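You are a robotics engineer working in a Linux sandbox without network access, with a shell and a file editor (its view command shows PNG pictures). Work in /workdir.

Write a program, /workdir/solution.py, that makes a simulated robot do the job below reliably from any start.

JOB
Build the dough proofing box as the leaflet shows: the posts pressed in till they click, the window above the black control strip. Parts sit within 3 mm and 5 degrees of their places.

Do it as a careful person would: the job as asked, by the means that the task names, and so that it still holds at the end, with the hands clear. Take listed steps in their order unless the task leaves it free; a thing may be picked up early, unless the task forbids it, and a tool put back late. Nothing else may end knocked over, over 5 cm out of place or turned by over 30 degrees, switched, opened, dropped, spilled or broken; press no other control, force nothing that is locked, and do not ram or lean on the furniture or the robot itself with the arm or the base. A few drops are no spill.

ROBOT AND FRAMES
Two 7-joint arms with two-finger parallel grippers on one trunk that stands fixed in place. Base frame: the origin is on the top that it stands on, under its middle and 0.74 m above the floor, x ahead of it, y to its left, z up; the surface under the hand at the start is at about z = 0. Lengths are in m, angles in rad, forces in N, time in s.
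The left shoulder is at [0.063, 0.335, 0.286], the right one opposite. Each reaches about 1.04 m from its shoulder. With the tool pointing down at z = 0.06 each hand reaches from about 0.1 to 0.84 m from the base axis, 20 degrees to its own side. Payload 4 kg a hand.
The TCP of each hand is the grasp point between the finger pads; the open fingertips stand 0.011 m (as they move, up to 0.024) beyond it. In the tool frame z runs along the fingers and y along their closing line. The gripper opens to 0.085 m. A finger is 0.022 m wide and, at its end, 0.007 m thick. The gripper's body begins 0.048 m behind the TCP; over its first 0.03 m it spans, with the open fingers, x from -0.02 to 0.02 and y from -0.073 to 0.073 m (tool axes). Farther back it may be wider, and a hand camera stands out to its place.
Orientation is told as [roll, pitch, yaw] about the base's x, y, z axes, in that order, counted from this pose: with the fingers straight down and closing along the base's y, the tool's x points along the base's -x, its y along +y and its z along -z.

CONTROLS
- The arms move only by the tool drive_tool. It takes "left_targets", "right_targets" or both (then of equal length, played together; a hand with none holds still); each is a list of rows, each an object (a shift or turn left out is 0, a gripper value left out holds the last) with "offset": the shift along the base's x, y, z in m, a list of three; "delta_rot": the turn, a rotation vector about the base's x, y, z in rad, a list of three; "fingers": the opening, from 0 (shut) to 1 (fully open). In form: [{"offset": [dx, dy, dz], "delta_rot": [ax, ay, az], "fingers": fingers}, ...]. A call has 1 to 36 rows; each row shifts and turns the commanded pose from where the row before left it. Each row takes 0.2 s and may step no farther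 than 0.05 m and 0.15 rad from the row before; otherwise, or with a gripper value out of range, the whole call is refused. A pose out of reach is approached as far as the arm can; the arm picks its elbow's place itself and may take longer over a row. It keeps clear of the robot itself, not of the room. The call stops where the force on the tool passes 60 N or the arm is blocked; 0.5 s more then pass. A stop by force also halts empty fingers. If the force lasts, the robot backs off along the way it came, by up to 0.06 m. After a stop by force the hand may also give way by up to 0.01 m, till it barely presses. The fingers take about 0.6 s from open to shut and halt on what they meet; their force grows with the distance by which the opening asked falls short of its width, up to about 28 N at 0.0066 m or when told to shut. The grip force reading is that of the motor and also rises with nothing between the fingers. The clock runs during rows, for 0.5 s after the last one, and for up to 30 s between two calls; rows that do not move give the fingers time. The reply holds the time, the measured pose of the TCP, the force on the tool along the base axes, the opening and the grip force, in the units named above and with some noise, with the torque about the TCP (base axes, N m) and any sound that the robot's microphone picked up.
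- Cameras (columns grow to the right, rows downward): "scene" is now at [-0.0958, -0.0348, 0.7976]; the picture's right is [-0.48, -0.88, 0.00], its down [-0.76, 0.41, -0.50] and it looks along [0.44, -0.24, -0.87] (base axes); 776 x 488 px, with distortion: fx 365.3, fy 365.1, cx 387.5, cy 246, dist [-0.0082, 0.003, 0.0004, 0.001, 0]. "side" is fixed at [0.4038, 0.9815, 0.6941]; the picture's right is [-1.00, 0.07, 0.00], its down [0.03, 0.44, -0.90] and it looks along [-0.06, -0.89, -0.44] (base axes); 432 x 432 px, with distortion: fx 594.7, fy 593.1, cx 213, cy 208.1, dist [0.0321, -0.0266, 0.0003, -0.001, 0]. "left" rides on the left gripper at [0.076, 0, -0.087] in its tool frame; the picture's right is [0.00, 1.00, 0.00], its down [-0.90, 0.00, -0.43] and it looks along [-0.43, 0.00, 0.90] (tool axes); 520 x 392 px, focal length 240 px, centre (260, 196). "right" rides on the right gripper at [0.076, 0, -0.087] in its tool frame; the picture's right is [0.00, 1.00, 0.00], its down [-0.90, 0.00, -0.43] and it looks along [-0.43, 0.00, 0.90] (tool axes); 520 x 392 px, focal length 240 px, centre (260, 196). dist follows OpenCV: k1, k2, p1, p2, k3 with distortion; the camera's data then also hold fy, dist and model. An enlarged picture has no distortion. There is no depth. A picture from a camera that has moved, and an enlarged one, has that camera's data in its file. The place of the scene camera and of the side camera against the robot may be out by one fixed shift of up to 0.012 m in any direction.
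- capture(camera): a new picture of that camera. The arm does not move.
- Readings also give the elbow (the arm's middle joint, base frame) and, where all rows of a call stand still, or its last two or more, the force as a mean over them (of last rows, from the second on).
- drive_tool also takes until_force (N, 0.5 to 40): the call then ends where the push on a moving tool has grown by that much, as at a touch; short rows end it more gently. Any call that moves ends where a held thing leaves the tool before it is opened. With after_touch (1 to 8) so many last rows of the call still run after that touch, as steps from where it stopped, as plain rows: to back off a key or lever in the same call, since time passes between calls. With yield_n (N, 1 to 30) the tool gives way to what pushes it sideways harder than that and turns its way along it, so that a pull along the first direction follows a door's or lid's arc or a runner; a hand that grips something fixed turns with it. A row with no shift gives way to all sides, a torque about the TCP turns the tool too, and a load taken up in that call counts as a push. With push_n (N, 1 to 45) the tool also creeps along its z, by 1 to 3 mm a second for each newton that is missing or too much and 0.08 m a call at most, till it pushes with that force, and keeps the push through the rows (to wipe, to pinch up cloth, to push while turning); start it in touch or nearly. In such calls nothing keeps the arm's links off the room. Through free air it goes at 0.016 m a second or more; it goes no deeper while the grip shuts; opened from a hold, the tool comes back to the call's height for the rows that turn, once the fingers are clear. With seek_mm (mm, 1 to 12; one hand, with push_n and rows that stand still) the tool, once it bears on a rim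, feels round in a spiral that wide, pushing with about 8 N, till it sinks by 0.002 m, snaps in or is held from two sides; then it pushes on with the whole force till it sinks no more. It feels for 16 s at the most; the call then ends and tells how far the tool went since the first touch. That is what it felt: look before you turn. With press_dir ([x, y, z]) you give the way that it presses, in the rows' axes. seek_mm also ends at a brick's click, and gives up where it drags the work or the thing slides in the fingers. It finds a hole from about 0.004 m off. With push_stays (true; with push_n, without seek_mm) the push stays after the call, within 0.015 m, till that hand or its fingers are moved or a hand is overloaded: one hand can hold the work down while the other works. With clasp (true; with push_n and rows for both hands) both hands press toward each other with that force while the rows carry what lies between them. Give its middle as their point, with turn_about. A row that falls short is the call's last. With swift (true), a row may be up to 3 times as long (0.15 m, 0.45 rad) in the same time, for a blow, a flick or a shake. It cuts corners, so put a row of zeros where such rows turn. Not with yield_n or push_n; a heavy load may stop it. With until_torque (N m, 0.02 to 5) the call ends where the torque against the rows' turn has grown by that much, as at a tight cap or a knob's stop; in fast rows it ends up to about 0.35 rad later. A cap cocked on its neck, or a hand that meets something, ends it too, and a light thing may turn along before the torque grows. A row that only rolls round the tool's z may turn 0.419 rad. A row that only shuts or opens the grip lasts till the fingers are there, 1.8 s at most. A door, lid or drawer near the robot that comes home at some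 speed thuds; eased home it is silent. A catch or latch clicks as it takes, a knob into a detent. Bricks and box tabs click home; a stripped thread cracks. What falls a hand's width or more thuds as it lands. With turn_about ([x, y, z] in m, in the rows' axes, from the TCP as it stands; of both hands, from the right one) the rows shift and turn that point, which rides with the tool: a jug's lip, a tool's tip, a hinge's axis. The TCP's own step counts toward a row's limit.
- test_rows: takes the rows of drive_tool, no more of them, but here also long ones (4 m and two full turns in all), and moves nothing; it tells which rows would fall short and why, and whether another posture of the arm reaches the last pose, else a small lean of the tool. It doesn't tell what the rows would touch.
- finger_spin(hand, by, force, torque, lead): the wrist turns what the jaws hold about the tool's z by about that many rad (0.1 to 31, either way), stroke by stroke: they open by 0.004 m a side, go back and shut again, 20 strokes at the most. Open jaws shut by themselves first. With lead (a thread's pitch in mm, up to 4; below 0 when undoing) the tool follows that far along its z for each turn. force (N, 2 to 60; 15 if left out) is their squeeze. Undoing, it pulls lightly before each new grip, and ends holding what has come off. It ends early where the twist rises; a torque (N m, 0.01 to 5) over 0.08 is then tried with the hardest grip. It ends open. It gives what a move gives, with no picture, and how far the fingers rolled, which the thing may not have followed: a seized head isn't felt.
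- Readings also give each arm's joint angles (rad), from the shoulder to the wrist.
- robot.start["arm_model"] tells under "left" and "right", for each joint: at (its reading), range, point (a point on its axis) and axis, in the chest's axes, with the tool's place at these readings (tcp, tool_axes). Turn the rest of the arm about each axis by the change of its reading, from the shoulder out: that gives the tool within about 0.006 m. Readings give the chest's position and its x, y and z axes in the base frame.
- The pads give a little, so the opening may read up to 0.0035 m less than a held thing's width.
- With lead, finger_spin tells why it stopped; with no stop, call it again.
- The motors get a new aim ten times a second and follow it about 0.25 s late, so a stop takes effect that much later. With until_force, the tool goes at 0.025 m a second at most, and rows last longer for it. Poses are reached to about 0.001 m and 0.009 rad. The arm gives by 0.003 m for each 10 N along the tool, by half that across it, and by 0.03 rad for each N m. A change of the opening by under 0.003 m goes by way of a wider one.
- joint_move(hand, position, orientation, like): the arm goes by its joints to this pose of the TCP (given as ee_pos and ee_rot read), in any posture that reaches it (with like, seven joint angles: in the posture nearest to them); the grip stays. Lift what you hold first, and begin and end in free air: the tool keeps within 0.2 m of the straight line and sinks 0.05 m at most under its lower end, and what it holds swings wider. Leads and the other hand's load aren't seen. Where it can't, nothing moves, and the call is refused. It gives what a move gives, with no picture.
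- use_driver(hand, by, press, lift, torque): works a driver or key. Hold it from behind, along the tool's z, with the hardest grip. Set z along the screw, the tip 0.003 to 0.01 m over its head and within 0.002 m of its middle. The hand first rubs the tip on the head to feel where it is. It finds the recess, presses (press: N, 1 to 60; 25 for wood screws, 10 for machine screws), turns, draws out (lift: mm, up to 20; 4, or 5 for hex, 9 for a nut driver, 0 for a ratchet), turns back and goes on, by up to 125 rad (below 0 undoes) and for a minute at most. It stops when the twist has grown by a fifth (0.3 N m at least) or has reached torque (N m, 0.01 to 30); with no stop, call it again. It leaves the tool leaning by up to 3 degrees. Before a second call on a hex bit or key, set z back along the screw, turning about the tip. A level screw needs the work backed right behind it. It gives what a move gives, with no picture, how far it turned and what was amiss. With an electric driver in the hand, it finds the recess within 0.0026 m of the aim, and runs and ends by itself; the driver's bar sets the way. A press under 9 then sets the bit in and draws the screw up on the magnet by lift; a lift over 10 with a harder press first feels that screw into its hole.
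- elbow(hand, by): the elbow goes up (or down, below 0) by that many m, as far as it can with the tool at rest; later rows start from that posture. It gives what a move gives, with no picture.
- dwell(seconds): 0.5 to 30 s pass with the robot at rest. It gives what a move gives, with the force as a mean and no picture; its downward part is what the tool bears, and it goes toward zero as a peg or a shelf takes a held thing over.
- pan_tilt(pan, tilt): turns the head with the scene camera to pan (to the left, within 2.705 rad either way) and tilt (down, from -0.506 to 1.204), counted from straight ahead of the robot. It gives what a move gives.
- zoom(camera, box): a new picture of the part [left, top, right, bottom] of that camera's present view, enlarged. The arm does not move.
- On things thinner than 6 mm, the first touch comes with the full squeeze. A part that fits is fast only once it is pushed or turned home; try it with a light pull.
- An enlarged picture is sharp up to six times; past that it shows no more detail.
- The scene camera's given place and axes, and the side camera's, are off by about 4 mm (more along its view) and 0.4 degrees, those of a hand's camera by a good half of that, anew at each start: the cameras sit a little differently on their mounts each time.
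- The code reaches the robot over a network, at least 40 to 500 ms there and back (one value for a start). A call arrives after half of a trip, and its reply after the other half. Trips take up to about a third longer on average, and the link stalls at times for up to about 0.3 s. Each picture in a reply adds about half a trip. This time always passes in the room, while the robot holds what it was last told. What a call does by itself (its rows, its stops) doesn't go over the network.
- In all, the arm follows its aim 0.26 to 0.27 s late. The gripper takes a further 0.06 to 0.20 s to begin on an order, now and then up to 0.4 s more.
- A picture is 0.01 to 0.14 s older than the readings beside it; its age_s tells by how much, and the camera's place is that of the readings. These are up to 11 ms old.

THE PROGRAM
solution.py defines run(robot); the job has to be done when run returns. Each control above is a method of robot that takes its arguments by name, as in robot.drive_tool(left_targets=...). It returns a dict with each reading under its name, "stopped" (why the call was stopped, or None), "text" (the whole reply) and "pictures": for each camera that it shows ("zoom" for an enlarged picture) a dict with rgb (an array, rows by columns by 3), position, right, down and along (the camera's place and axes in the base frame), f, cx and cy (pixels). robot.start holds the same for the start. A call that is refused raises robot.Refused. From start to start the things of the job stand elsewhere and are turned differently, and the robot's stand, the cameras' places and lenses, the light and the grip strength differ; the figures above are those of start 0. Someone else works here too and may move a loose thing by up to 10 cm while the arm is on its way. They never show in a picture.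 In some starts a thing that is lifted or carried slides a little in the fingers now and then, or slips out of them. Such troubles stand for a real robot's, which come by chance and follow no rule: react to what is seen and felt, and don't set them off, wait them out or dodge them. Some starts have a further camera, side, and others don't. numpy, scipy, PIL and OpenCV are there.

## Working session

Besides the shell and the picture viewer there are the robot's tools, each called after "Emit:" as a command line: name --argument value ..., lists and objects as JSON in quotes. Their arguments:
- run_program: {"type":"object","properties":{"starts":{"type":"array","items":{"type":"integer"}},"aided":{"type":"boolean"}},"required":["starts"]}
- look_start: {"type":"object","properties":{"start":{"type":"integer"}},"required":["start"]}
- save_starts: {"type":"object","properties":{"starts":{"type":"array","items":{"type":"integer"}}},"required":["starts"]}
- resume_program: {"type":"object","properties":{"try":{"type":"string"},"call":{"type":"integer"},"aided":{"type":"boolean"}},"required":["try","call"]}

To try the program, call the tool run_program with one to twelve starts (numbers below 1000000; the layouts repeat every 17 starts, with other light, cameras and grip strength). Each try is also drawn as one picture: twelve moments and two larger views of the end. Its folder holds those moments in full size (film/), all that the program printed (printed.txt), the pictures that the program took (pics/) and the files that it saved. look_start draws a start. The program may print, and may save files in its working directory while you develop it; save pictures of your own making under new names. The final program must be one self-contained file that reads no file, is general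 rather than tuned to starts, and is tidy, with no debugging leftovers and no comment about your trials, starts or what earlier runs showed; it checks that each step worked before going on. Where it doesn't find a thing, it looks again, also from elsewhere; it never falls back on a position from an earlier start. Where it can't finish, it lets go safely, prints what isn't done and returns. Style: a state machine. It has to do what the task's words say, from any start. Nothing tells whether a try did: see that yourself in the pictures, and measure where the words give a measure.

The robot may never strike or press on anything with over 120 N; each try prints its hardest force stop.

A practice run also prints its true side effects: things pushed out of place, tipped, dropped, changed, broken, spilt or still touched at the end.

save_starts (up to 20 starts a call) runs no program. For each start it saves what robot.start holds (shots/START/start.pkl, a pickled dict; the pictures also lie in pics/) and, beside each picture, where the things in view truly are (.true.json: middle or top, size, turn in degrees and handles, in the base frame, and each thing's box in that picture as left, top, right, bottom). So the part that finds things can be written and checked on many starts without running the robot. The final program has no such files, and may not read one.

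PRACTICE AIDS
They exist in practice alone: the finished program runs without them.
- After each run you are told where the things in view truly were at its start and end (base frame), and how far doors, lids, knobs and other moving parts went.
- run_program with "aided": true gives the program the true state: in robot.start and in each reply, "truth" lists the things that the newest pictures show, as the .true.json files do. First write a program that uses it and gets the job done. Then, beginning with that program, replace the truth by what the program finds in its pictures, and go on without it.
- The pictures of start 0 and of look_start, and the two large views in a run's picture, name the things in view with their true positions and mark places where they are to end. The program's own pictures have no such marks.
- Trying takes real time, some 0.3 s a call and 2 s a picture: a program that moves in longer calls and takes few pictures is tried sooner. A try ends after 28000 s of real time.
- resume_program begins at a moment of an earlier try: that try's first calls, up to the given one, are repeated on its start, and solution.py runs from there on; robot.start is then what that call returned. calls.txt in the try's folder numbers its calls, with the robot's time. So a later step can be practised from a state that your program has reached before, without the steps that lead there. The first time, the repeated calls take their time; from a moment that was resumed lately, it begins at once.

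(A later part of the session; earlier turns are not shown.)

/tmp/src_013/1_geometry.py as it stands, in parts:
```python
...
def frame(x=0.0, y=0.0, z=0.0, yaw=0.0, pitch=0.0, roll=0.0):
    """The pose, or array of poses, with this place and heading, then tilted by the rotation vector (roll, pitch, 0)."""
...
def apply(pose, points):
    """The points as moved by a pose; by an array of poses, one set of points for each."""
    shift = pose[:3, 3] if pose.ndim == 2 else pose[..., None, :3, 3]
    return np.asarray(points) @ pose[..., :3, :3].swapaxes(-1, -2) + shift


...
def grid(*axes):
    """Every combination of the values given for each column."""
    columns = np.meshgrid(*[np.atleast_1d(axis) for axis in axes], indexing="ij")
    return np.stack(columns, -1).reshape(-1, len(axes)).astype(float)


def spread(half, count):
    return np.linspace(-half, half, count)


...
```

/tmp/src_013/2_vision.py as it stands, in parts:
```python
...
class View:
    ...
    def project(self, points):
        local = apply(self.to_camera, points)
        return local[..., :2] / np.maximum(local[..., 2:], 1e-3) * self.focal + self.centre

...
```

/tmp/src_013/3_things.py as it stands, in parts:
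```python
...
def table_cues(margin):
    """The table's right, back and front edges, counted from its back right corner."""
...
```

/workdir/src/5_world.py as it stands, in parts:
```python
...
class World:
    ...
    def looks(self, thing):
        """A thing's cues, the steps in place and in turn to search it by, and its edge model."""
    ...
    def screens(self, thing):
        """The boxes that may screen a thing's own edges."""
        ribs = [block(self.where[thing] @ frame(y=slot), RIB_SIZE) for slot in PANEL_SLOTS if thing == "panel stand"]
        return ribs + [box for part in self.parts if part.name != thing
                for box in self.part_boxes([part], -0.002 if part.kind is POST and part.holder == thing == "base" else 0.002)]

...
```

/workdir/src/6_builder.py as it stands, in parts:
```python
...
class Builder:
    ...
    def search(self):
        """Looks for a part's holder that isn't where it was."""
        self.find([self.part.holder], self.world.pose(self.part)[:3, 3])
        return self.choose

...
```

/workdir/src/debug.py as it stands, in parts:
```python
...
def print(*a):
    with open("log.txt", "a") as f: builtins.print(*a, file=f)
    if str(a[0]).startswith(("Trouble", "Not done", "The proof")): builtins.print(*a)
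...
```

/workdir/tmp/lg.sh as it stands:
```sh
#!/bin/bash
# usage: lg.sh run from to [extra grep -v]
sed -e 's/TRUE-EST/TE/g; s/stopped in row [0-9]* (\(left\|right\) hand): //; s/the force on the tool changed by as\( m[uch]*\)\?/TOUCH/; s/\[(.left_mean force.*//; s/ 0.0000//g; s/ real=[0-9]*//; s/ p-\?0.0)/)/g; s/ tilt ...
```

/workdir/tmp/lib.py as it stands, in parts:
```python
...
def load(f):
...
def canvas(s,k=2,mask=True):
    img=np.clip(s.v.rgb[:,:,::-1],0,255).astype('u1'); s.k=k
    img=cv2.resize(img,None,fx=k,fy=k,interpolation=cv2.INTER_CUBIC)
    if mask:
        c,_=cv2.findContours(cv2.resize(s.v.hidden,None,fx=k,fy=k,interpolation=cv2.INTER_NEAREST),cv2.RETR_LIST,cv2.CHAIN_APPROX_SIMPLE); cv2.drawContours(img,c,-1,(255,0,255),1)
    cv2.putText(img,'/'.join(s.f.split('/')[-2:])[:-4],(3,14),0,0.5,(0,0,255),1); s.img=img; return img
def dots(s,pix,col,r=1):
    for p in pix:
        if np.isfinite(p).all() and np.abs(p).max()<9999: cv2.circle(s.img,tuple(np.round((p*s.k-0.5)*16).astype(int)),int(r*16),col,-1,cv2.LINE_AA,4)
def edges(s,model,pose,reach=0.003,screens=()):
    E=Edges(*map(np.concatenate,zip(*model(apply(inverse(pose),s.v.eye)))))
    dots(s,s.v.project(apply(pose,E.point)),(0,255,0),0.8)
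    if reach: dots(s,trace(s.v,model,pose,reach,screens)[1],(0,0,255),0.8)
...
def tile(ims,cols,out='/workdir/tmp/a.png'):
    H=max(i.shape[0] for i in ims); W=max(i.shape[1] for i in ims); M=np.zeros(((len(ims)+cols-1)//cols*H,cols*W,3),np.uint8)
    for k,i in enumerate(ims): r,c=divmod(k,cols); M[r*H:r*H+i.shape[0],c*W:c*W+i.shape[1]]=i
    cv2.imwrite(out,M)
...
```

Emit:
run_program --starts '[34,36,38,43,44,49,50,52,53,54,55,56]' --aided true

```text
start 34: the program ran to its end; ended at 668 s after 359 calls; force stops 0; side effects: none; picture: runs/013_start34/film.png
truly, at the start (base frame, m): proofer base middle [0.264, -0.252, 0.02], turned 158.0 degrees; water pan middle [0.336, -0.731, 0.008], turned -141.0 degrees; slatted rack middle [0.499, -0.672, 0.015], turned 120.0 degrees; proofer lid middle [0.206, -0.543, 0.019], turned 170.0 degrees; clear window panel middle [0.209, 0.02, 0.065], turned -108.0 degrees; short side panel middle [0.249, 0.006, 0.065], turned -108.0 degrees; short side panel middle [0.289, -0.007, 0.065], turned -108.0 degrees; long back panel middle [0.329, -0.02, 0.065], turned -108.0 degrees; corner post middle [0.461, 0.189, 0.076], turned -103.0 degrees; corner post middle [0.448, 0.135, 0.076], turned -103.0 degrees; corner post middle [0.436, 0.081, 0.076], turned -103.0 degrees; corner post middle [0.423, 0.028, 0.076], turned -103.0 degrees; post stand middle [0.442, 0.108, 0.013], turned -103.0 degrees; leaflet middle [0.607, -0.253, 0.133], turned -95.0 degrees; panel stand middle [0.269, 0.0, 0.015], turned -108.0 degrees; crank knob middle [0.469, 0.25, 0.021], turned 90.0 degrees
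truly, at the end (base frame, m): proofer base middle [0.264, -0.251, 0.02], turned 158.0 degrees; water pan middle [0.265, -0.25, 0.042], turned 158.0 degrees; slatted rack middle [0.265, -0.25, 0.049], turned 158.0 degrees; proofer lid middle [0.263, -0.25, 0.16], turned -23.0 degrees; clear window panel middle [0.29, -0.186, 0.091], turned -22.0 degrees; short side panel middle [0.176, -0.214, 0.091], turned 68.0 degrees; short side panel middle [0.352, -0.287, 0.091], turned -112.0 degrees; long back panel middle [0.237, -0.315, 0.091], turned 158.0 degrees; corner post middle [0.149, -0.279, 0.082], turned 68.0 degrees; corner post middle [0.203, -0.15, 0.082], turned -112.0 degrees; corner post middle [0.378, -0.222, 0.082], turned 158.0 degrees; corner post middle [0.325, -0.352, 0.082], turned 157.0 degrees; mill foot middle [0.349, 0.68, 0.075], turned -90.0 degrees; grind spacer middle [0.269, 0.505, 0.005], turned -90.0 degrees; cone burr middle [0.269, 0.43, 0.012], turned -90.0 degrees; bearing bush middle [0.359, 0.485, 0.016], turned -90.0 degrees
The proofing box is built.

start 36: the program ran to its end; ended at 444 s after 254 calls; force stops 0; side effects: none; picture: runs/013_start36/film.png
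truly, at the start (base frame, m): proofer base middle [0.276, 0.222, 0.02], turned -179.0 degrees; water pan middle [0.3, -0.319, 0.008], turned -3.0 degrees; slatted rack middle [0.459, -0.149, 0.015], turned -171.0 degrees; proofer lid middle [0.216, -0.081, 0.019], turned -137.0 degrees; clear window panel middle [0.275, 0.416, 0.065], turned -81.0 degrees; short side panel middle [0.316, 0.422, 0.065], turned -81.0 degrees; short side panel middle [0.358, 0.428, 0.065], turned -81.0 degrees; long back panel middle [0.4, 0.434, 0.065], turned -81.0 degrees; corner post middle [0.495, 0.488, 0.076], turned -89.0 degrees; corner post middle [0.497, 0.433, 0.076], turned -89.0 degrees; corner post middle [0.498, 0.378, 0.076], turned -89.0 degrees; corner post middle [0.499, 0.323, 0.076], turned -89.0 degrees; post stand middle [0.497, 0.405, 0.013], turned -89.0 degrees; crank knob middle [0.469, 0.65, 0.021], turned 90.0 degrees; panel stand middle [0.337, 0.425, 0.015], turned -81.0 degrees; spindle middle [0.479, 0.745, 0.085], turned -90.0 degrees
truly, at the end (base frame, m): proofer base middle [0.275, 0.222, 0.02], turned -179.0 degrees; water pan middle [0.276, 0.223, 0.042], turned 1.0 degrees; slatted rack middle [0.275, 0.223, 0.049], turned -179.0 degrees; proofer lid middle [0.216, -0.081, 0.019], turned -137.0 degrees; clear window panel middle [0.274, 0.415, 0.065], turned -81.0 degrees; short side panel middle [0.316, 0.422, 0.065], turned -81.0 degrees; short side panel middle [0.36, 0.428, 0.065], turned -81.0 degrees; long back panel middle [0.276, 0.152, 0.091], turned -179.0 degrees; corner post middle [0.179, 0.29, 0.082], turned -179.0 degrees; corner post middle [0.182, 0.15, 0.082], turned 91.0 degrees; corner post middle [0.372, 0.154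, 0.082], turned -179.0 degrees; corner post middle [0.369, 0.294, 0.082], turned 1.0 degrees; feed worm middle [0.279, 0.66, 0.016], turned -90.0 degrees; ring burr middle [0.279, 0.74, 0.01], turned -90.0 degrees; spindle cap middle [0.369, 0.67, 0.009], turned 90.0 degrees; thumb nut middle [0.369, 0.74, 0.009], turned 90.0 degrees
Not done: side panel 1, side panel 2, window, lid

start 38: the program ran to its end; ended at 672 s after 372 calls; force stops 0; side effects: none; picture: runs/013_start38/film.png
truly, at the start (base frame, m): proofer base middle [0.279, -0.353, 0.02], turned -113.0 degrees; water pan middle [0.314, -0.913, 0.008], turned -104.0 degrees; slatted rack middle [0.374, -0.648, 0.015], turned -157.0 degrees; proofer lid middle [0.09, -0.632, 0.019], turned -18.0 degrees; clear window panel middle [0.11, -0.113, 0.065], turned -82.0 degrees; short side panel middle [0.152, -0.107, 0.065], turned -82.0 degrees; short side panel middle [0.193, -0.101, 0.065], turned -82.0 degrees; long back panel middle [0.235, -0.096, 0.065], turned -82.0 degrees; corner post middle [0.341, 0.036, 0.076], turned -81.0 degrees; corner post middle [0.35, -0.018, 0.076], turned -81.0 degrees; corner post middle [0.358, -0.073, 0.076], turned -81.0 degrees; corner post middle [0.366, -0.127, 0.076], turned -81.0 degrees; post stand middle [0.354, -0.045, 0.013], turned -81.0 degrees; crank knob middle [0.419, 0.1, 0.021], turned 90.0 degrees; spindle middle [0.429, 0.195, 0.085], turned -90.0 degrees; spindle cap middle [0.319, 0.12, 0.009], turned 90.0 degrees
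truly, at the end (base frame, m): proofer base middle [0.279, -0.352, 0.02], turned -113.0 degrees; water pan middle [0.279, -0.352, 0.042], turned -113.0 degrees; slatted rack middle [0.279, -0.351, 0.049], turned -113.0 degrees; proofer lid middle [0.09, -0.632, 0.019], turned -18.0 degrees; clear window panel middle [0.11, -0.113, 0.065], turned -82.0 degrees; short side panel middle [0.241, -0.439, 0.091], turned 157.0 degrees; short side panel middle [0.315, -0.264, 0.091], turned 157.0 degrees; long back panel middle [0.344, -0.379, 0.091], turned -113.0 degrees; corner post middle [0.177, -0.412, 0.082], turned 157.0 degrees; corner post middle [0.252, -0.237, 0.082], turned -113.0 degrees; corner post middle [0.38, -0.292, 0.082], turned 157.0 degrees; corner post middle [0.306, -0.467, 0.082], turned 157.0 degrees; mill foot middle [0.299, 0.53, 0.075], turned -90.0 degrees
Not done: window, lid

start 43: the program ran to its end; ended at 209 s after 113 calls; force stops 0; side effects: none; picture: runs/013_start43/film.png
truly, at the start (base frame, m): proofer base middle [0.382, -0.241, 0.02], turned -88.0 degrees; water pan middle [0.411, -0.71, 0.008], turned -6.0 degrees; slatted rack middle [0.491, -0.558, 0.015], turned 2.0 degrees; proofer lid middle [0.218, -0.542, 0.019], turned 1.0 degrees; clear window panel middle [0.245, 0.082, 0.065], turned -89.0 degrees; short side panel middle [0.287, 0.082, 0.065], turned -89.0 degrees; short side panel middle [0.329, 0.083, 0.065], turned -89.0 degrees; long back panel middle [0.371, 0.083, 0.065], turned -89.0 degrees; corner post middle [0.475, 0.186, 0.076], turned -93.0 degrees; corner post middle [0.472, 0.131, 0.076], turned -93.0 degrees; corner post middle [0.468, 0.076, 0.076], turned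 -93.0 degrees; corner post middle [0.465, 0.021, 0.076], turned -93.0 degrees; post stand middle [0.47, 0.103, 0.013], turned -93.0 degrees; leaflet middle [0.631, -0.203, 0.133], turned -90.0 degrees; panel stand middle [0.308, 0.082, 0.015], turned -89.0 degrees; crank knob middle [0.469, 0.25, 0.021], turned 90.0 degrees
truly, at the end (base frame, m): proofer base middle [0.382, -0.241, 0.02], turned -88.0 degrees; water pan middle [0.381, -0.24, 0.042], turned 92.0 degrees; slatted rack middle [0.404, -0.232, 0.054], turned 96.0 degrees; proofer lid middle [0.218, -0.542, 0.019], turned 1.0 degrees; clear window panel middle [0.245, 0.082, 0.065], turned -89.0 degrees; short side panel middle [0.287, 0.082, 0.065], turned -89.0 degrees; short side panel middle [0.329, 0.083, 0.065], turned -89.0 degrees; long back panel middle [0.371, 0.083, 0.065], turned -89.0 degrees; corner post middle [0.475, 0.186, 0.076], turned -93.0 degrees; corner post middle [0.472, 0.131, 0.076], turned -93.0 degrees; corner post middle [0.468, 0.076, 0.076], turned -93.0 degrees; corner post middle [0.465, 0.021, 0.076], turned -93.0 degrees; leaflet middle [0.631, -0.203, 0.133], turned -90.0 degrees; mill foot middle [0.349, 0.68, 0.075], turned -90.0 degrees; grind spacer middle [0.269, 0.505, 0.005], turned -90.0 degrees; cone burr middle [0.269, 0.43, 0.012], turned -90.0 degrees
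Trouble: can't find: rack
           ~~~~~~~~~~~~~~~^^^^^^
  File "solution.py", line 1004, in pose
    return (self.arms[part.holder].pose if part.holder in self.arms else self.where[part.holder]) @ part.offset
                                                                         ~~~~~~~~~~^^^^^^^^^^^^^
KeyError: 'rack'

start 44: the program ran to its end; ended at 44 s after 21 calls; force stops 0; side effects: none; picture: runs/013_start44/film.png
truly, at the start (base frame, m): proofer base middle [0.341, -0.348, 0.02], turned 16.0 degrees; water pan middle [0.336, -0.829, 0.008], turned 162.0 degrees; slatted rack middle [0.567, -0.703, 0.015], turned -1.0 degrees; proofer lid middle [0.162, -0.643, 0.019], turned 158.0 degrees; clear window panel middle [0.179, -0.062, 0.065], turned -103.0 degrees; short side panel middle [0.219, -0.071, 0.065], turned -103.0 degrees; short side panel middle [0.26, -0.081, 0.065], turned -103.0 degrees; long back panel middle [0.301, -0.09, 0.065], turned -103.0 degrees; corner post middle [0.412, 0.029, 0.076], turned -74.0 degrees; corner post middle [0.427, -0.024, 0.076], turned -74.0 degrees; corner post middle [0.442, -0.077, 0.076], turned -74.0 degrees; corner post middle [0.457, -0.13, 0.076], turned -74.0 degrees; post stand middle [0.434, -0.051, 0.013], turned -74.0 degrees; panel stand middle [0.24, -0.076, 0.015], turned -103.0 degrees; crank knob middle [0.469, 0.15, 0.021], turned 90.0 degrees; spindle cap middle [0.369, 0.17, 0.009], turned 90.0 degrees
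truly, at the end (base frame, m): proofer base middle [0.341, -0.348, 0.02], turned 16.0 degrees; water pan middle [0.336, -0.829, 0.008], turned 162.0 degrees; slatted rack middle [0.567, -0.703, 0.015], turned -1.0 degrees; proofer lid middle [0.162, -0.643, 0.019], turned 158.0 degrees; clear window panel middle [0.179, -0.062, 0.065], turned -103.0 degrees; short side panel middle [0.219, -0.071, 0.065], turned -103.0 degrees; short side panel middle [0.26, -0.081, 0.065], turned -103.0 degrees; long back panel middle [0.301, -0.09, 0.065], turned -103.0 degrees; corner post middle [0.412, 0.029, 0.076], turned -74.0 degrees; corner post middle [0.427, -0.024, 0.076], turned -74.0 degrees; corner post middle [0.442, -0.077, 0.076], turned -74.0 degrees; corner post middle [0.457, -0.13, 0.076], turned -74.0 degrees; mill foot middle [0.349, 0.58, 0.075], turned -90.0 degrees
Trouble: the base isn't where it was
Trouble: can't make out the base
Not done: pan, rack, post 1, post 2, post 3, post 4, back panel, side panel 1, side panel 2, window, lid

start 49: the program ran to its end; ended at 17 s after 3 calls; force stops 0; side effects: none; picture: runs/013_start49/film.png
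truly, at the start (base frame, m): proofer base middle [0.347, -0.11, 0.02], turned -72.0 degrees; water pan middle [0.322, -0.561, 0.008], turned 47.0 degrees; slatted rack middle [0.584, -0.502, 0.015], turned 5.0 degrees; proofer lid middle [0.26, -0.392, 0.019], turned -4.0 degrees; clear window panel middle [0.269, 0.129, 0.065], turned -59.0 degrees; short side panel middle [0.304, 0.151, 0.065], turned -59.0 degrees; short side panel middle [0.34, 0.173, 0.065], turned -59.0 degrees; long back panel middle [0.376, 0.194, 0.065], turned -59.0 degrees; corner post middle [0.496, 0.251, 0.076], turned -97.0 degrees; corner post middle [0.49, 0.196, 0.076], turned -97.0 degrees; corner post middle [0.483, 0.142, 0.076], turned -97.0 degrees; corner post middle [0.477, 0.087, 0.076], turned -97.0 degrees; post stand middle [0.486, 0.169, 0.013], turned -97.0 degrees; panel stand middle [0.322, 0.162, 0.015], turned -59.0 degrees; leaflet middle [0.638, -0.18, 0.133], turned -87.0 degrees; crank knob middle [0.469, 0.35, 0.021], turned 90.0 degrees
truly, at the end (base frame, m): proofer base middle [0.347, -0.11, 0.02], turned -72.0 degrees; water pan middle [0.322, -0.561, 0.008], turned 47.0 degrees; slatted rack middle [0.584, -0.502, 0.015], turned 5.0 degrees; proofer lid middle [0.26, -0.392, 0.019], turned -4.0 degrees; clear window panel middle [0.269, 0.129, 0.065], turned -59.0 degrees; short side panel middle [0.304, 0.151, 0.065], turned -59.0 degrees; short side panel middle [0.34, 0.173, 0.065], turned -59.0 degrees; long back panel middle [0.376, 0.194, 0.065], turned -59.0 degrees; corner post middle [0.496, 0.251, 0.076], turned -97.0 degrees; corner post middle [0.49, 0.196, 0.076], turned -97.0 degrees; corner post middle [0.483, 0.142, 0.076],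 turned -97.0 degrees; corner post middle [0.477, 0.087, 0.076], turned -97.0 degrees; grind spacer middle [0.269, 0.605, 0.005], turned -90.0 degrees; cone burr middle [0.269, 0.53, 0.012], turned -90.0 degrees; bearing bush middle [0.359, 0.585, 0.016], turned -90.0 degrees; mill foot middle [0.349, 0.78, 0.075], turned -90.0 degrees
Trouble: can't make out the table
Not done: pan, rack, post 1, post 2, post 3, post 4, back panel, side panel 1, side panel 2, window, lid

start 50: the program ran to its end; ended at 652 s after 344 calls; force stops 0; side effects: none; picture: runs/013_start50/film.png
truly, at the start (base frame, m): proofer base middle [0.292, -0.201, 0.02], turned 106.0 degrees; water pan middle [0.462, -0.436, 0.008], turned -138.0 degrees; slatted rack middle [0.502, -0.622, 0.015], turned -124.0 degrees; proofer lid middle [0.231, -0.515, 0.019], turned 150.0 degrees; clear window panel middle [0.169, 0.063, 0.065], turned -88.0 degrees; short side panel middle [0.211, 0.064, 0.065], turned -88.0 degrees; short side panel middle [0.253, 0.066, 0.065], turned -88.0 degrees; long back panel middle [0.295, 0.067, 0.065], turned -88.0 degrees; corner post middle [0.42, 0.162, 0.076], turned -83.0 degrees; corner post middle [0.426, 0.108, 0.076], turned -83.0 degrees; corner post middle [0.432, 0.053, 0.076], turned -83.0 degrees; corner post middle [0.439, -0.002, 0.076], turned -83.0 degrees; post stand middle [0.429, 0.08, 0.013], turned -83.0 degrees; leaflet middle [0.635, -0.143, 0.133], turned -95.0 degrees; crank knob middle [0.469, 0.25, 0.021], turned 90.0 degrees; panel stand middle [0.232, 0.065, 0.015], turned -88.0 degrees
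truly, at the end (base frame, m): proofer base middle [0.292, -0.201, 0.02], turned 106.0 degrees; water pan middle [0.292, -0.202, 0.042], turned -74.0 degrees; slatted rack middle [0.293, -0.202, 0.049], turned 106.0 degrees; proofer lid middle [0.292, -0.2, 0.16], turned -74.0 degrees; clear window panel middle [0.36, -0.182, 0.091], turned -74.0 degrees; short side panel middle [0.318, -0.292, 0.091], turned -164.0 degrees; short side panel middle [0.266, -0.11, 0.091], turned 16.0 degrees; long back panel middle [0.225, -0.221, 0.091], turned -74.0 degrees; corner post middle [0.251, -0.312, 0.082], turned -74.0 degrees; corner post middle [0.199, -0.129, 0.082], turned -164.0 degrees; corner post middle [0.333, -0.09, 0.082], turned -164.0 degrees; corner post middle [0.386, -0.273, 0.082], turned -164.0 degrees; mill foot middle [0.349, 0.68, 0.075], turned -90.0 degrees; grind spacer middle [0.269, 0.505, 0.005], turned -90.0 degrees; cone burr middle [0.269, 0.43, 0.012], turned -90.0 degrees; bearing bush middle [0.359, 0.485, 0.016], turned -90.0 degrees
The proofing box is built.

start 52: the program ran to its end; ended at 654 s after 338 calls; force stops 0; side effects: none; picture: runs/013_start52/film.png
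truly, at the start (base frame, m): proofer base middle [0.314, -0.047, 0.02], turned 127.0 degrees; water pan middle [0.313, -0.541, 0.008], turned -102.0 degrees; slatted rack middle [0.553, -0.348, 0.015], turned -136.0 degrees; proofer lid middle [0.27, -0.321, 0.019], turned 7.0 degrees; clear window panel middle [0.205, 0.246, 0.065], turned -90.0 degrees; short side panel middle [0.247, 0.246, 0.065], turned -90.0 degrees; short side panel middle [0.289, 0.246, 0.065], turned -90.0 degrees; long back panel middle [0.331, 0.245, 0.065], turned -90.0 degrees; corner post middle [0.428, 0.32, 0.076], turned -75.0 degrees; corner post middle [0.442, 0.267, 0.076], turned -75.0 degrees; corner post middle [0.456, 0.213, 0.076], turned -75.0 degrees; corner post middle [0.471, 0.16, 0.076], turned -75.0 degrees; post stand middle [0.449, 0.24, 0.013], turned -75.0 degrees; leaflet middle [0.644, -0.007, 0.133], turned -92.0 degrees; crank knob middle [0.469, 0.45, 0.021], turned 90.0 degrees; panel stand middle [0.268, 0.246, 0.015], turned -90.0 degrees
truly, at the end (base frame, m): proofer base middle [0.314, -0.047, 0.02], turned 127.0 degrees; water pan middle [0.314, -0.047, 0.042], turned -53.0 degrees; slatted rack middle [0.314, -0.046, 0.049], turned -53.0 degrees; proofer lid middle [0.314, -0.049, 0.16], turned -53.0 degrees; clear window panel middle [0.371, -0.005, 0.091], turned -53.0 degrees; short side panel middle [0.258, 0.03, 0.091], turned -143.0 degrees; short side panel middle [0.371, -0.123, 0.091], turned -143.0 degrees; long back panel middle [0.259, -0.089, 0.091], turned -53.0 degrees; corner post middle [0.201, -0.013, 0.082], turned -53.0 degrees; corner post middle [0.315, -0.165, 0.082], turned -53.0 degrees; corner post middle [0.313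, 0.071, 0.082], turned -53.0 degrees; corner post middle [0.427, -0.081, 0.082], turned -143.0 degrees; cone burr middle [0.269, 0.63, 0.012], turned -90.0 degrees; grind spacer middle [0.269, 0.705, 0.005], turned -90.0 degrees; ring burr middle [0.279, 0.54, 0.01], turned -90.0 degrees; bearing bush middle [0.359, 0.685, 0.016], turned -90.0 degrees
The proofing box is built.

start 53: the program ran to its end; ended at 794 s after 471 calls; force stops 0; side effects: none; picture: runs/013_start53/film.png
truly, at the start (base frame, m): proofer base middle [0.276, 0.222, 0.02], turned -179.0 degrees; water pan middle [0.3, -0.319, 0.008], turned -3.0 degrees; slatted rack middle [0.459, -0.149, 0.015], turned -171.0 degrees; proofer lid middle [0.216, -0.081, 0.019], turned -137.0 degrees; clear window panel middle [0.275, 0.416, 0.065], turned -81.0 degrees; short side panel middle [0.316, 0.422, 0.065], turned -81.0 degrees; short side panel middle [0.358, 0.428, 0.065], turned -81.0 degrees; long back panel middle [0.4, 0.434, 0.065], turned -81.0 degrees; corner post middle [0.495, 0.488, 0.076], turned -89.0 degrees; corner post middle [0.497, 0.433, 0.076], turned -89.0 degrees; corner post middle [0.498, 0.378, 0.076], turned -89.0 degrees; corner post middle [0.499, 0.323, 0.076], turned -89.0 degrees; panel stand middle [0.337, 0.425, 0.015], turned -81.0 degrees; leaflet middle [0.649, 0.149, 0.133], turned -91.0 degrees; crank knob middle [0.469, 0.65, 0.021], turned 90.0 degrees; post stand middle [0.497, 0.405, 0.013], turned -89.0 degrees
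truly, at the end (base frame, m): proofer base middle [0.276, 0.222, 0.02], turned -179.0 degrees; water pan middle [0.276, 0.223, 0.042], turned 2.0 degrees; slatted rack middle [0.276, 0.223, 0.049], turned -179.0 degrees; proofer lid middle [0.277, 0.223, 0.16], turned -178.0 degrees; clear window panel middle [0.275, 0.292, 0.091], turned -178.0 degrees; short side panel middle [0.182, 0.221, 0.091], turned 91.0 degrees; short side panel middle [0.371, 0.225, 0.091], turned 91.0 degrees; long back panel middle [0.277, 0.152, 0.091], turned -178.0 degrees; corner post middle [0.179, 0.29, 0.082], turned -179.0 degrees; corner post middle [0.183, 0.15, 0.082], turned 91.0 degrees; corner post middle [0.373, 0.154, 0.082], turned -179.0 degrees; corner post middle [0.369, 0.294, 0.082], turned 1.0 degrees; feed worm middle [0.279, 0.66, 0.016], turned -90.0 degrees; ring burr middle [0.279, 0.74, 0.01], turned -90.0 degrees; cone burr middle [0.269, 0.83, 0.012], turned -90.0 degrees; spindle cap middle [0.369, 0.67, 0.009], turned 90.0 degrees
Trouble: the lid won't go in
The proofing box is built.

start 54: the program ran to its end; ended at 342 s after 177 calls; force stops 0; side effects: none; picture: runs/013_start54/film.png
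truly, at the start (base frame, m): proofer base middle [0.313, 0.024, 0.02], turned 8.0 degrees; water pan middle [0.317, -0.481, 0.008], turned 78.0 degrees; slatted rack middle [0.568, -0.347, 0.015], turned 171.0 degrees; proofer lid middle [0.29, -0.262, 0.019], turned 33.0 degrees; clear window panel middle [0.277, 0.265, 0.065], turned -73.0 degrees; short side panel middle [0.317, 0.277, 0.065], turned -73.0 degrees; short side panel middle [0.358, 0.289, 0.065], turned -73.0 degrees; long back panel middle [0.398, 0.301, 0.065], turned -73.0 degrees; corner post middle [0.491, 0.387, 0.076], turned -92.0 degrees; corner post middle [0.489, 0.332, 0.076], turned -92.0 degrees; corner post middle [0.488, 0.277, 0.076], turned -92.0 degrees; corner post middle [0.486, 0.222, 0.076], turned -92.0 degrees; post stand middle [0.488, 0.305, 0.013], turned -92.0 degrees; crank knob middle [0.469, 0.45, 0.021], turned 90.0 degrees; panel stand middle [0.337, 0.283, 0.015], turned -73.0 degrees; spindle middle [0.479, 0.545, 0.085], turned -90.0 degrees
truly, at the end (base frame, m): proofer base middle [0.313, 0.024, 0.02], turned 8.0 degrees; water pan middle [0.313, 0.024, 0.042], turned -171.0 degrees; slatted rack middle [0.314, 0.024, 0.049], turned -171.0 degrees; proofer lid middle [0.29, -0.262, 0.019], turned 33.0 degrees; clear window panel middle [0.277, 0.265, 0.065], turned -73.0 degrees; short side panel middle [0.317, 0.277, 0.065], turned -73.0 degrees; short side panel middle [0.358, 0.289, 0.065], turned -73.0 degrees; long back panel middle [0.398, 0.301, 0.065], turned -73.0 degrees; corner post middle [0.491, 0.387, 0.076], turned -92.0 degrees; corner post middle [0.481, 0.096, 0.068], turned 159.0 degrees; corner post middle [0.209, 0.08, 0.082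], turned -82.0 degrees; corner post middle [0.229, -0.059, 0.082], turned -82.0 degrees; cone burr middle [0.269, 0.63, 0.012], turned -90.0 degrees; grind spacer middle [0.269, 0.705, 0.005], turned -90.0 degrees; ring burr middle [0.279, 0.54, 0.01], turned -90.0 degrees; bearing bush middle [0.359, 0.685, 0.016], turned -90.0 degrees
Not done: post 3, post 4, back panel, side panel 1, side panel 2, window, lid

start 55: the program ran to its end; ended at 762 s after 487 calls; force stops 0; side effects: none; picture: runs/013_start55/film.png
truly, at the start (base frame, m): proofer base middle [0.279, -0.353, 0.02], turned -113.0 degrees; water pan middle [0.314, -0.913, 0.008], turned -104.0 degrees; slatted rack middle [0.374, -0.648, 0.015], turned -157.0 degrees; proofer lid middle [0.09, -0.632, 0.019], turned -18.0 degrees; clear window panel middle [0.11, -0.113, 0.065], turned -82.0 degrees; short side panel middle [0.152, -0.107, 0.065], turned -82.0 degrees; short side panel middle [0.193, -0.101, 0.065], turned -82.0 degrees; long back panel middle [0.235, -0.096, 0.065], turned -82.0 degrees; corner post middle [0.341, 0.036, 0.076], turned -81.0 degrees; corner post middle [0.35, -0.018, 0.076], turned -81.0 degrees; corner post middle [0.358, -0.073, 0.076], turned -81.0 degrees; corner post middle [0.366, -0.127, 0.076], turned -81.0 degrees; post stand middle [0.354, -0.045, 0.013], turned -81.0 degrees; crank knob middle [0.419, 0.1, 0.021], turned 90.0 degrees; spindle middle [0.429, 0.195, 0.085], turned -90.0 degrees; spindle cap middle [0.319, 0.12, 0.009], turned 90.0 degrees
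truly, at the end (base frame, m): proofer base middle [0.279, -0.353, 0.02], turned -114.0 degrees; water pan middle [0.278, -0.353, 0.042], turned 66.0 degrees; slatted rack middle [0.278, -0.352, 0.049], turned -114.0 degrees; proofer lid middle [0.09, -0.632, 0.019], turned -18.0 degrees; clear window panel middle [0.11, -0.113, 0.065], turned -82.0 degrees; short side panel middle [0.241, -0.441, 0.091], turned 156.0 degrees; short side panel middle [0.317, -0.266, 0.091], turned 156.0 degrees; long back panel middle [0.343, -0.382, 0.091], turned -114.0 degrees; corner post middle [0.177, -0.412, 0.082], turned 156.0 degrees; corner post middle [0.252, -0.238, 0.082], turned -114.0 degrees; corner post middle [0.381, -0.293, 0.082], turned 156.0 degrees; corner post middle [0.305, -0.468, 0.082], turned 157.0 degrees; mill foot middle [0.299, 0.53, 0.075], turned -90.0 degrees
Not done: window, lid

start 56: the program ran to its end; ended at 145 s after 95 calls; force stops 0; side effects: none; picture: runs/013_start56/film.png
truly, at the start (base frame, m): proofer base middle [0.358, -0.016, 0.02], turned -118.0 degrees; water pan middle [0.37, -0.514, 0.008], turned -78.0 degrees; slatted rack middle [0.617, -0.328, 0.015], turned -155.0 degrees; proofer lid middle [0.334, -0.316, 0.019], turned 16.0 degrees; clear window panel middle [0.287, 0.286, 0.065], turned -90.0 degrees; short side panel middle [0.329, 0.285, 0.065], turned -90.0 degrees; short side panel middle [0.371, 0.285, 0.065], turned -90.0 degrees; long back panel middle [0.413, 0.285, 0.065], turned -90.0 degrees; corner post middle [0.491, 0.389, 0.076], turned -94.0 degrees; corner post middle [0.487, 0.334, 0.076], turned -94.0 degrees; corner post middle [0.483, 0.279, 0.076],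 turned -94.0 degrees; corner post middle [0.479, 0.225, 0.076], turned -94.0 degrees; leaflet middle [0.642, -0.012, 0.133], turned -90.0 degrees; panel stand middle [0.35, 0.285, 0.015], turned -90.0 degrees; post stand middle [0.485, 0.307, 0.013], turned -94.0 degrees; crank knob middle [0.469, 0.45, 0.021], turned 90.0 degrees
truly, at the end (base frame, m): proofer base middle [0.358, -0.016, 0.02], turned -118.0 degrees; water pan middle [0.37, -0.514, 0.008], turned -78.0 degrees; slatted rack middle [0.617, -0.328, 0.015], turned -155.0 degrees; proofer lid middle [0.334, -0.316, 0.019], turned 16.0 degrees; clear window panel middle [0.287, 0.286, 0.065], turned -90.0 degrees; short side panel middle [0.329, 0.285, 0.065], turned -90.0 degrees; short side panel middle [0.371, 0.285, 0.065], turned -90.0 degrees; long back panel middle [0.413, 0.285, 0.065], turned -90.0 degrees; corner post middle [0.491, 0.389, 0.076], turned -94.0 degrees; corner post middle [0.487, 0.334, 0.076], turned -94.0 degrees; corner post middle [0.483, 0.279, 0.076], turned -94.0 degrees; corner post middle [0.479, 0.225, 0.076], turned -94.0 degrees; cone burr middle [0.269, 0.63, 0.012], turned -90.0 degrees; grind spacer middle [0.269, 0.705, 0.005], turned -90.0 degrees; ring burr middle [0.279, 0.54, 0.01], turned -90.0 degrees; bearing bush middle [0.359, 0.685, 0.016], turned -90.0 degrees
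Trouble: the base isn't where it was
Trouble: the base isn't where it was
Trouble: the base isn't where it was
Trouble: the base isn't where it was
Trouble: the base isn't where it was
Trouble: the base isn't where it was
Trouble: the base isn't where it was
Trouble: the base isn't where it was
Not done: pan, rack, post 1, post 2, post 3, post 4, back panel, side panel 1, side panel 2, window, lid
```

```bash
cd /workdir; bash tmp/lg.sh 013_start44 0 30; bash tmp/lg.sh 013_start49 0 30;  bash tmp/lg.sh 013_start56 7 32; for s in 38 55; do n=$(grep -m1 LOST runs/013_start$s/log.txt | sed 's/#\([0-9]*\).*/\1/'); echo "== $s $n"; bash tmp/lg.sh 013_start$s $((n-8)) $((n+1)) "find\|measure"; done
```

```text
#0 t=0 SURVEY pan
 room True (0.7550 -0.9450 y0.6) ['(0.5316 -0.2152 y-90.0)', '(0.5448 0.5829 y-90.0)']
 room True (0.7600 -0.9450 y0.6) ['(0.5305 -0.2122 y-90.0)', '(0.5467 0.5830 y-88.6)']
 #6 find base None 0.85 (0.3500 -0.3491 y15.8) TE(-8.3 3.5 0.5 y0.2)
 #6 find post stand None 0.84 (0.4390 -0.0522 y-75.4)
 #6 find panel stand None 0.92 (0.2453 -0.0761 y-102.7)
 #6 find lid None 0.47 NO
 #6 find rack None 0.87 (0.5726 -0.7087 y-180.0) TE(5.6 -5.7 0.0 y-1.0)
 #6 find pan None 0.46 NO
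 #8 find lid None 0.66 (0.1545 -0.6409 y-21.9) TE(7.7 0.8 0.0 y-0.1)
 #8 find pan None 0.79 (0.3358 -0.8301 y-19.6) TE(-0.2 1.1 0.0 y1.6)
 plan right grip (0.0000 0.0220 y0.0) seat (0.0000 0.0340 y0.0) cost 1.57
#8 t=25 CALIBRATE pan
 #11 measure base 0.20/32 [ 3.7 2.3 0.1 -1.9] TE(-12.0 1.1 0.4 y0.4)
 #11 find base 0.025 0.63 (0.3370 -0.3501 y15.8) TE(4.5 0.9 0.5 y0.2)
 #11 measure base 0.57/94 [ 0.3 3.8 0.9 -4.3] TE(4.2 -2.9 -0.4 y0.5)
 #11 find base 0.15 0.64 (0.3360 -0.3491 y16.0) TE(5.1 -0.4 0.5 y0.0)
 #11 measure base 0.57/94 [ 1. 2.6 0.9 -8.5] TE(4.2 -2.9 -0.4 y0.5)
Trouble: the base isn't where it was
#11 t=31 RECOVER pan
 #13 measure base 0.21/36 [ 1.8 2.9 0. -2.8] TE(-10.1 0.5 0.5 y0.4)
 #13 find base 0.025 0.65 (0.3370 -0.3481 y15.8) TE(3.9 -1.0 0.5 y0.2)
 #13 measure base 0.56/98 [-0.4 1.6 0.8 -4.1] TE(4.4 -2.7 -0.3 y0.5)
 #13 find base 0.15 0.65 (0.3360 -0.3491 y16.0) TE(5.1 -0.4 0.5 y0.0)
 #13 measure base 0.56/98 [ 0.8 2.3 0.9 -8.4] TE(4.3 -2.6 -0.4 y0.5)
 #14 find base None 0.86 (0.3480 -0.3490 y16.0) TE(-6.5 2.9 0.5 y0.0)
 #16 measure base 0.20/35 [ 3.2 2.5 0. -6.8] TE(-9.7 0.4 0.5 y0.4)
 #16 find base 0.025 0.65 (0.3370 -0.3480 y16.0) TE(3.8 -1.1 0.5 y0.0)
 #16 measure base 0.56/97 [-0.1 1.5 1.2 -8.6] TE(3.9 -2.6 -0.7 y0.5)
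 #16 find base 0.15 0.64 (0.3400 -0.3470 y14.8) TE(0.7 -1.2 0.5 y1.2)
 #16 measure base 0.54/94 [ 0.4 1.6 0.5 12.5] TE(0.3 -2.9 -0.0 y0.5)
 #17 find base None 0.86 (0.3480 -0.3490 y16.2) TE(-6.4 2.9 0.5 y-0.2)
 #19 measure base 0.20/35 [ 0. 2.4 0. -11.4] TE(-6.4 0.4 0.5 y0.4)
 #19 find base 0.025 0.63 (0.3370 -0.3480 y16.2) TE(3.9 -1.1 0.5 y-0.2)
 #19 measure base 0.55/96 [ -0.1 1.7 0.9 -12.7] TE(4.0 -2.7 -0.4 y0.5)
 #19 find base 0.15 0.63 (0.3400 -0.3470 y15.0) TE(0.7 -1.2 0.5 y1.0)
 #19 measure base 0.54/94 [0.7 1.8 0.2 7.9] TE(0.1 -3.0 0.3 y0.5)
 #20 find base None 0.86 (0.3480 -0.3491 y16.5) TE(-6.4 3.0 0.5 y-0.5)
Trouble: can't make out the base
#20 t=39 GIVE_UP pan
#20 t=39 FINISH pan
Not done: pan, rack, post 1, post 2, post 3, post 4, back panel, side panel 1, side panel 2, window, lid
#0 t=0 SURVEY pan
 room False (0.7500 -0.7250 y1.1) ['(0.5319 -0.1804 y-85.7)', '(0.5342 0.7711 y-92.9)']
Trouble: can't make out the table
#0 t=0 GIVE_UP pan
#0 t=0 FINISH pan
Not done: pan, rack, post 1, post 2, post 3, post 4, back panel, side panel 1, side panel 2, window, lid
 #8 measure base 1.00/174 [ 2.1 3.1 -5.4 -16. ] TE(-2.2 1.7 5.9 y-0.1)
 #8 find base 0.025 0.63 (0.3567 -0.0148 y-117.0) TE(0.5 1.7 0.5 y-1.0)
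 #8 measure base 1.00/174 [ 2.6 -0. -5.4 -15.9] TE(-2.2 1.7 5.9 y-0.1)
 #12 measure base 1.00/163 [ 0.3 1.7 -5. 0.7] TE(-2.5 -0.0 5.5 y-0.1)
 #12 find base 0.025 0.69 (0.3565 -0.0141 y-117.9) TE(1.0 2.2 0.5 y-0.1)
 #12 measure base 1.00/163 [ 3.4 2.2 -5. 0.7] TE(-2.5 -0.0 5.5 y-0.1)
 #15 measure base 0.62/80 [ 1. 3.2 -0.4 -1.1] TE(-3.5 -3.3 0.9 y-0.1)
 #15 find base 0.025 0.65 (0.3599 -0.0152 y-117.9) TE(1.6 -1.3 0.5 y-0.1)
 #15 measure base 0.64/82 [ 1.2 1.8 -0.7 -2.5] TE(0.4 -3.1 1.2 y-0.0)
 #15 find base 0.15 0.62 (0.3629 -0.0162 y-117.6) TE(2.1 -4.4 0.5 y-0.4)
 #15 measure base 0.64/82 [ 1.7 -1.3 -0.7 -6.7] TE(0.4 -3.1 1.2 y-0.0)
Trouble: the base isn't where it was
#15 t=39 RECOVER pan
 #17 measure base 1.00/174 [-0.3 0.7 -4.9 -0.4] TE(-2.2 -0.7 5.4 y-0.1)
 #17 find base 0.025 0.73 (0.3579 -0.0172 y-117.9) TE(-1.1 -0.5 0.5 y-0.1)
 #17 measure base 1.00/174 [ 1. 0.2 -4.9 -0.4] TE(-2.2 -0.7 5.4 y-0.1)
 plan right grip (0.0000 0.0232 y0.0 p-8.6) seat (0.0000 0.0340 y180.0) cost 5.36
#17 t=41 CALIBRATE pan
 #20 measure base 1.00/164 [-0.2 -2.6 -5.7 -0.4] TE(-2.0 1.9 6.2 y-0.1)
 #20 find base 0.025 0.65 (0.3606 -0.0152 y-117.9) TE(1.9 -2.0 0.5 y-0.1)
 #20 measure base 0.52/85 [ 1.7 -1.2 -0.4 -0.9] TE(0.2 -0.8 0.9 y-0.1)
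 #23 measure base 1.00/164 [ 0.4 1.8 -4.9 0.5] TE(-2.3 0.1 5.4 y-0.1)
 #23 find base 0.025 0.70 (0.3564 -0.0139 y-117.9) TE(1.1 2.4 0.5 y-0.1)
 #23 measure base 1.00/164 [ 3.5 2.3 -4.9 0.6] TE(-2.3 0.1 5.4 y-0.1)
 #26 measure base 0.62/80 [ 1.1 3.6 -0.2 -0.7] TE(-3.4 -3.6 0.7 y-0.1)
 #26 find base 0.025 0.60 (0.3598 -0.0150 y-117.9) TE(1.7 -1.2 0.5 y-0.1)
 #26 measure base 0.64/82 [ 1.1 2.2 -0.7 -2. ] TE(0.6 -3.3 1.2 y-0.0)
 #26 find base 0.15 0.63 (0.3628 -0.0160 y-119.1) TE(2.3 -4.2 0.5 y1.1)
 #26 measure base 0.64/82 [ 1.6 -0.9 -0.6 18.8] TE(0.7 -3.4 1.1 y-0.0)
Trouble: the base isn't where it was
#26 t=53 RECOVER pan
 #28 measure base 1.00/174 [ 0.1 0.6 -4.9 -0.5] TE(-2.4 -0.5 5.4 y-0.1)
 #28 find base 0.025 0.74 (0.3578 -0.0170 y-117.9) TE(-1.0 -0.3 0.5 y-0.1)
 #28 measure base 1.00/174 [ 1.4 0.1 -4.9 -0.5] TE(-2.4 -0.5 5.4 y-0.1)
 plan right grip (-0.0200 0.0220 y0.0) seat (0.0000 0.0340 y180.0) cost 8.39
#28 t=56 CALIBRATE pan
 #31 measure base 1.00/164 [-0.4 -2.5 -5.4 -0.4] TE(-2.0 2.0 5.9 y-0.1)
 #31 find base 0.025 0.65 (0.3603 -0.0153 y-117.9) TE(1.7 -1.7 0.5 y-0.1)
 #31 measure base 0.56/92 [ 1.9 -4.1 -1.4 0.1] TE(-0.3 2.4 1.9 y-0.1)
== 38 
#0 t=0 SURVEY pan
 room True (0.7050 -1.0000 y0.6) ['(0.4822 -0.3332 y-82.8)', '(0.4978 0.5309 y-90.0)']
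 room True (0.7050 -1.0000 y0.6) ['(0.4795 -0.3333 y-82.8)', '(0.4977 0.5280 y-90.0)']
== 55 37
 #30 r (0.3144 -0.9150 0.0250 y76.1 p25.7) F [-0.1, 0.0, 0.1] T [0.01, 0.0, -0.02] op 0.078 
 #34 r (0.3139 -0.9144 0.0265 y76.2 p25.7) F [-0.4, -0.4, 0.4] T [-0.01, 0.04, 0.02] op 0.0557 
#35 t=75 CARRY pan
 #36 hold 0.89 nominal TE(-1.8 -0.0 -0.6 y-0.1) fit TE(-1.6 -0.2 0.4 y-0.1) p-0.1
 #37 r (0.4062 -0.6399 0.1167 y71.9 p25.8) F [-0.9, -0.2, 0.4] T [0.06, -0.03, -0.02] op 0.0001 the held thing left the tool; the comm 
#37 t=79 LOST pan
 #38 r (0.4058 -0.6404 0.1167 y72.0 p25.7) F [-1.1, -0.2, 0.5] T [-0.01, 0.0, 0.0] op 0.0852 
```

```bash
cd /workdir; for s in 38 55; do n=$(grep -m1 "CHOOSE window" runs/013_start$s/log.txt | sed 's/#\([0-9]*\).*/\1/'); echo "== $s $n"; bash tmp/lg.sh 013_start$s $n $((n+14)); done; grep -h "LOST\|Trouble\|RETRY" runs/013_start{34,36,38,43,50,52,53,54,55}/log.txt -H | sed 's/runs.013_//; s/.log.txt//; s/real=[0-9]*//'; cat > tmp/t.py <<'E'
from lib import *
s=load('013_start49:000'); w=s.w
corners = grid(np.arange(0.55, 0.9, 0.02), np.arange(-1.5, -0.35, 0.02), 0, spread(0.12, 7))
print(search(s.v, table_cues, corners, 0.02, 0.04)[1]); canvas(s,1); ims=[s.img]
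for c in table_cues(0.005): dots(s,s.v.project(apply(frame(0.75,-0.725,0,0.02),c.inner)),(0,255,0))
for r in ('38','55'):
    f=sorted(glob.glob('/workdir/runs/013_start%s/v*window_approach*'%r))[0]
    s=load(f); canvas(s,1); edges(s,s.w.looks('panel stand')[3],s.w.where['panel stand'],0.005,s.w.screens('panel stand')); ims.append(s.img)
tile(ims,3)
E
cd tmp; python3 t.py
```

```text
== 38 265
 #265 measure base 0.93/283 [-0.2 0.2 0.2 -0.3] TE(1.3 0.2 0.3 y0.1)
 #265 find base 0.025 0.86 (0.2801 -0.3559 y-111.7) TE(-3.2 -2.5 0.5 y-1.3)
 #265 measure base 0.92/222 [ -4.4 -2.6 0.3 -24.4] TE(1.2 0.1 0.2 y0.1)
 placed side panel 2 TE(0.6 1.2 -0.3 y0.1) fit 1.00/61 [ 0. -0.4 0.1 2.4 -0.7 2.3]
 plan left grip (0.0000 0.1072 y0.0 p-8.6) seat (0.0000 -0.0700 0.0340 y0.0) cost 3.44
#267 t=500 CALIBRATE window
 #270 measure base 0.84/128 [-0.1 0. -1.2 -1.4] TE(1.4 0.2 1.7 y0.2)
 #270 find base 0.025 0.77 (0.2744 -0.3557 y-114.6) TE(-5.3 2.7 0.5 y1.6)
 #270 measure base 0.55/66 [-5.9 2.6 -0.1 19.8] TE(0.5 0.0 0.6 y0.4)
 #274 measure base 0.81/118 [-0.1 0.7 -1.4 -0.3] TE(1.5 -0.5 1.9 y0.2)
 #274 find base 0.025 0.68 (0.2824 -0.3456 y-116.1) TE(7.2 -0.3 0.5 y3.1)
 #274 measure base 0.32/52 [ 0.1 1.6 0.5 24.9] TE(7.1 -2.0 -0.0 y1.6)
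 #277 measure base 0.91/193 [ 1. 0.4 -2.1 -0.7] TE(0.5 -0.9 2.6 y0.3)
 #277 find base 0.025 0.88 (0.2731 -0.3658 y-106.1) TE(-14.9 1.9 0.5 y-6.9)
 #277 measure base 0.36/80 [ -1.5 -2. 1.3 -21.7] TE(-13.5 3.6 -0.8 y-5.7)
== 55 385
 #385 measure base 0.95/282 [-0. 0.3 0.2 0.2] TE(-0.8 0.6 0.3 y-0.4)
 #385 find base 0.025 0.85 (0.2808 -0.3623 y-115.0) TE(-7.7 -5.6 0.5 y1.0)
 #385 measure base 0.25/72 [ 0.3 4.4 -0.3 4.9] TE(-8.0 -10.0 0.8 y0.7)
 placed side panel 2 TE(-0.9 0.1 -0.3 y-0.4) fit 1.00/61 [-0. 0.2 0.1 1.8 -0.6 -1.3]
 plan left grip (-0.0150 0.1072 y0.0 p-8.6) seat (0.0000 -0.0700 0.0340 y0.0) cost 3.52
#387 t=620 CALIBRATE window
 #391 measure base 0.78/141 [-0.2 -0.4 2.1 1.8] TE(-0.6 1.0 -1.6 y-0.5)
 #391 find base 0.025 0.84 (0.2711 -0.3565 y-113.6) TE(-6.3 5.8 0.5 y-0.4)
 #391 measure base 0.63/90 [-2.7 3.3 -1.3 -0.9] TE(-3.6 2.5 1.8 y-0.4)
 #391 find base 0.15 0.84 (0.2721 -0.3555 y-114.7) TE(-5.1 5.2 0.5 y0.7)
 #391 measure base 0.75/131 [-4.3 4.2 1.8 21.4] TE(-0.8 1.0 -1.3 y-0.5)
 #394 measure base 0.80/117 [0. 0.1 2.4 0.1] TE(-0.6 0.9 -1.9 y-0.6)
 #394 find base 0.025 0.68 (0.2829 -0.3461 y-114.9) TE(7.8 -0.6 0.5 y0.9)
 #394 measure base 0.40/58 [ 1.9 -3.1 0.8 16.3] TE(6.0 2.4 -0.3 y-0.0)
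 #394 find base 0.15 0.68 (0.2799 -0.3471 y-116.1) TE(5.6 1.8 0.5 y2.1)
 #394 measure base 0.35/51 [ 2.6 -1.3 -0.5 9.5] TE(3.0 3.1 1.0 y1.5)
 #397 measure base 0.90/204 [-1.6 -0.8 1.6 -1.2] TE(1.0 1.7 -1.1 y-0.5)
 #397 find base 0.025 0.88 (0.2709 -0.3682 y-106.3) TE(-16.8 3.5 0.5 y-7.7)
 #397 measure base 0.37/83 [-0.8 0.7 -0.3 8.9] TE(-16.0 2.9 0.8 y-8.2)
start36:#229 t=413  LOST side panel 1
start43:#59 t=109  LOST rack
start43:Trouble: can't find: rack
start53:#156 t=268  RETRY post 3
start53:#166 t=281  RETRY post 3
start53:#176 t=294  RETRY post 3
start53:#238 t=398  RETRY back panel
start53:#380 t=652  RETRY lid
start53:#389 t=664  RETRY lid
start53:#398 t=676  RETRY lid
start53:#407 t=688  RETRY lid
start53:#416 t=700  RETRY lid
start53:#425 t=711  RETRY lid
start53:Trouble: the lid won't go in
start53:#458 t=770  RETRY lid
start54:#150 t=301  LOST post 3
start55:#37 t=79  LOST pan
start55:#138 t=227  RETRY post 1
start55:#223 t=365  RETRY post 4
start55:#258 t=418  RETRY back panel
start55:#269 t=430  RETRY back panel
start55:#279 t=442  RETRY back panel
start55:#290 t=455  RETRY back panel
start55:#301 t=468  RETRY back panel
0.33030790090560913Traceback (most recent call last):
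  File "/workdir/tmp/t.py", line 7, in <module>
    f=sorted(glob.glob('/workdir/runs/013_start%s/v*window_approach*'%r))[0]
      ~~~~~~~~~~~~~~~~~~~~~~~~~~~~~~~~~~~~~~~~~~~~~~~~~~~~~~~~~~~~~~~~~~~^^^
IndexError: list index out of range
```

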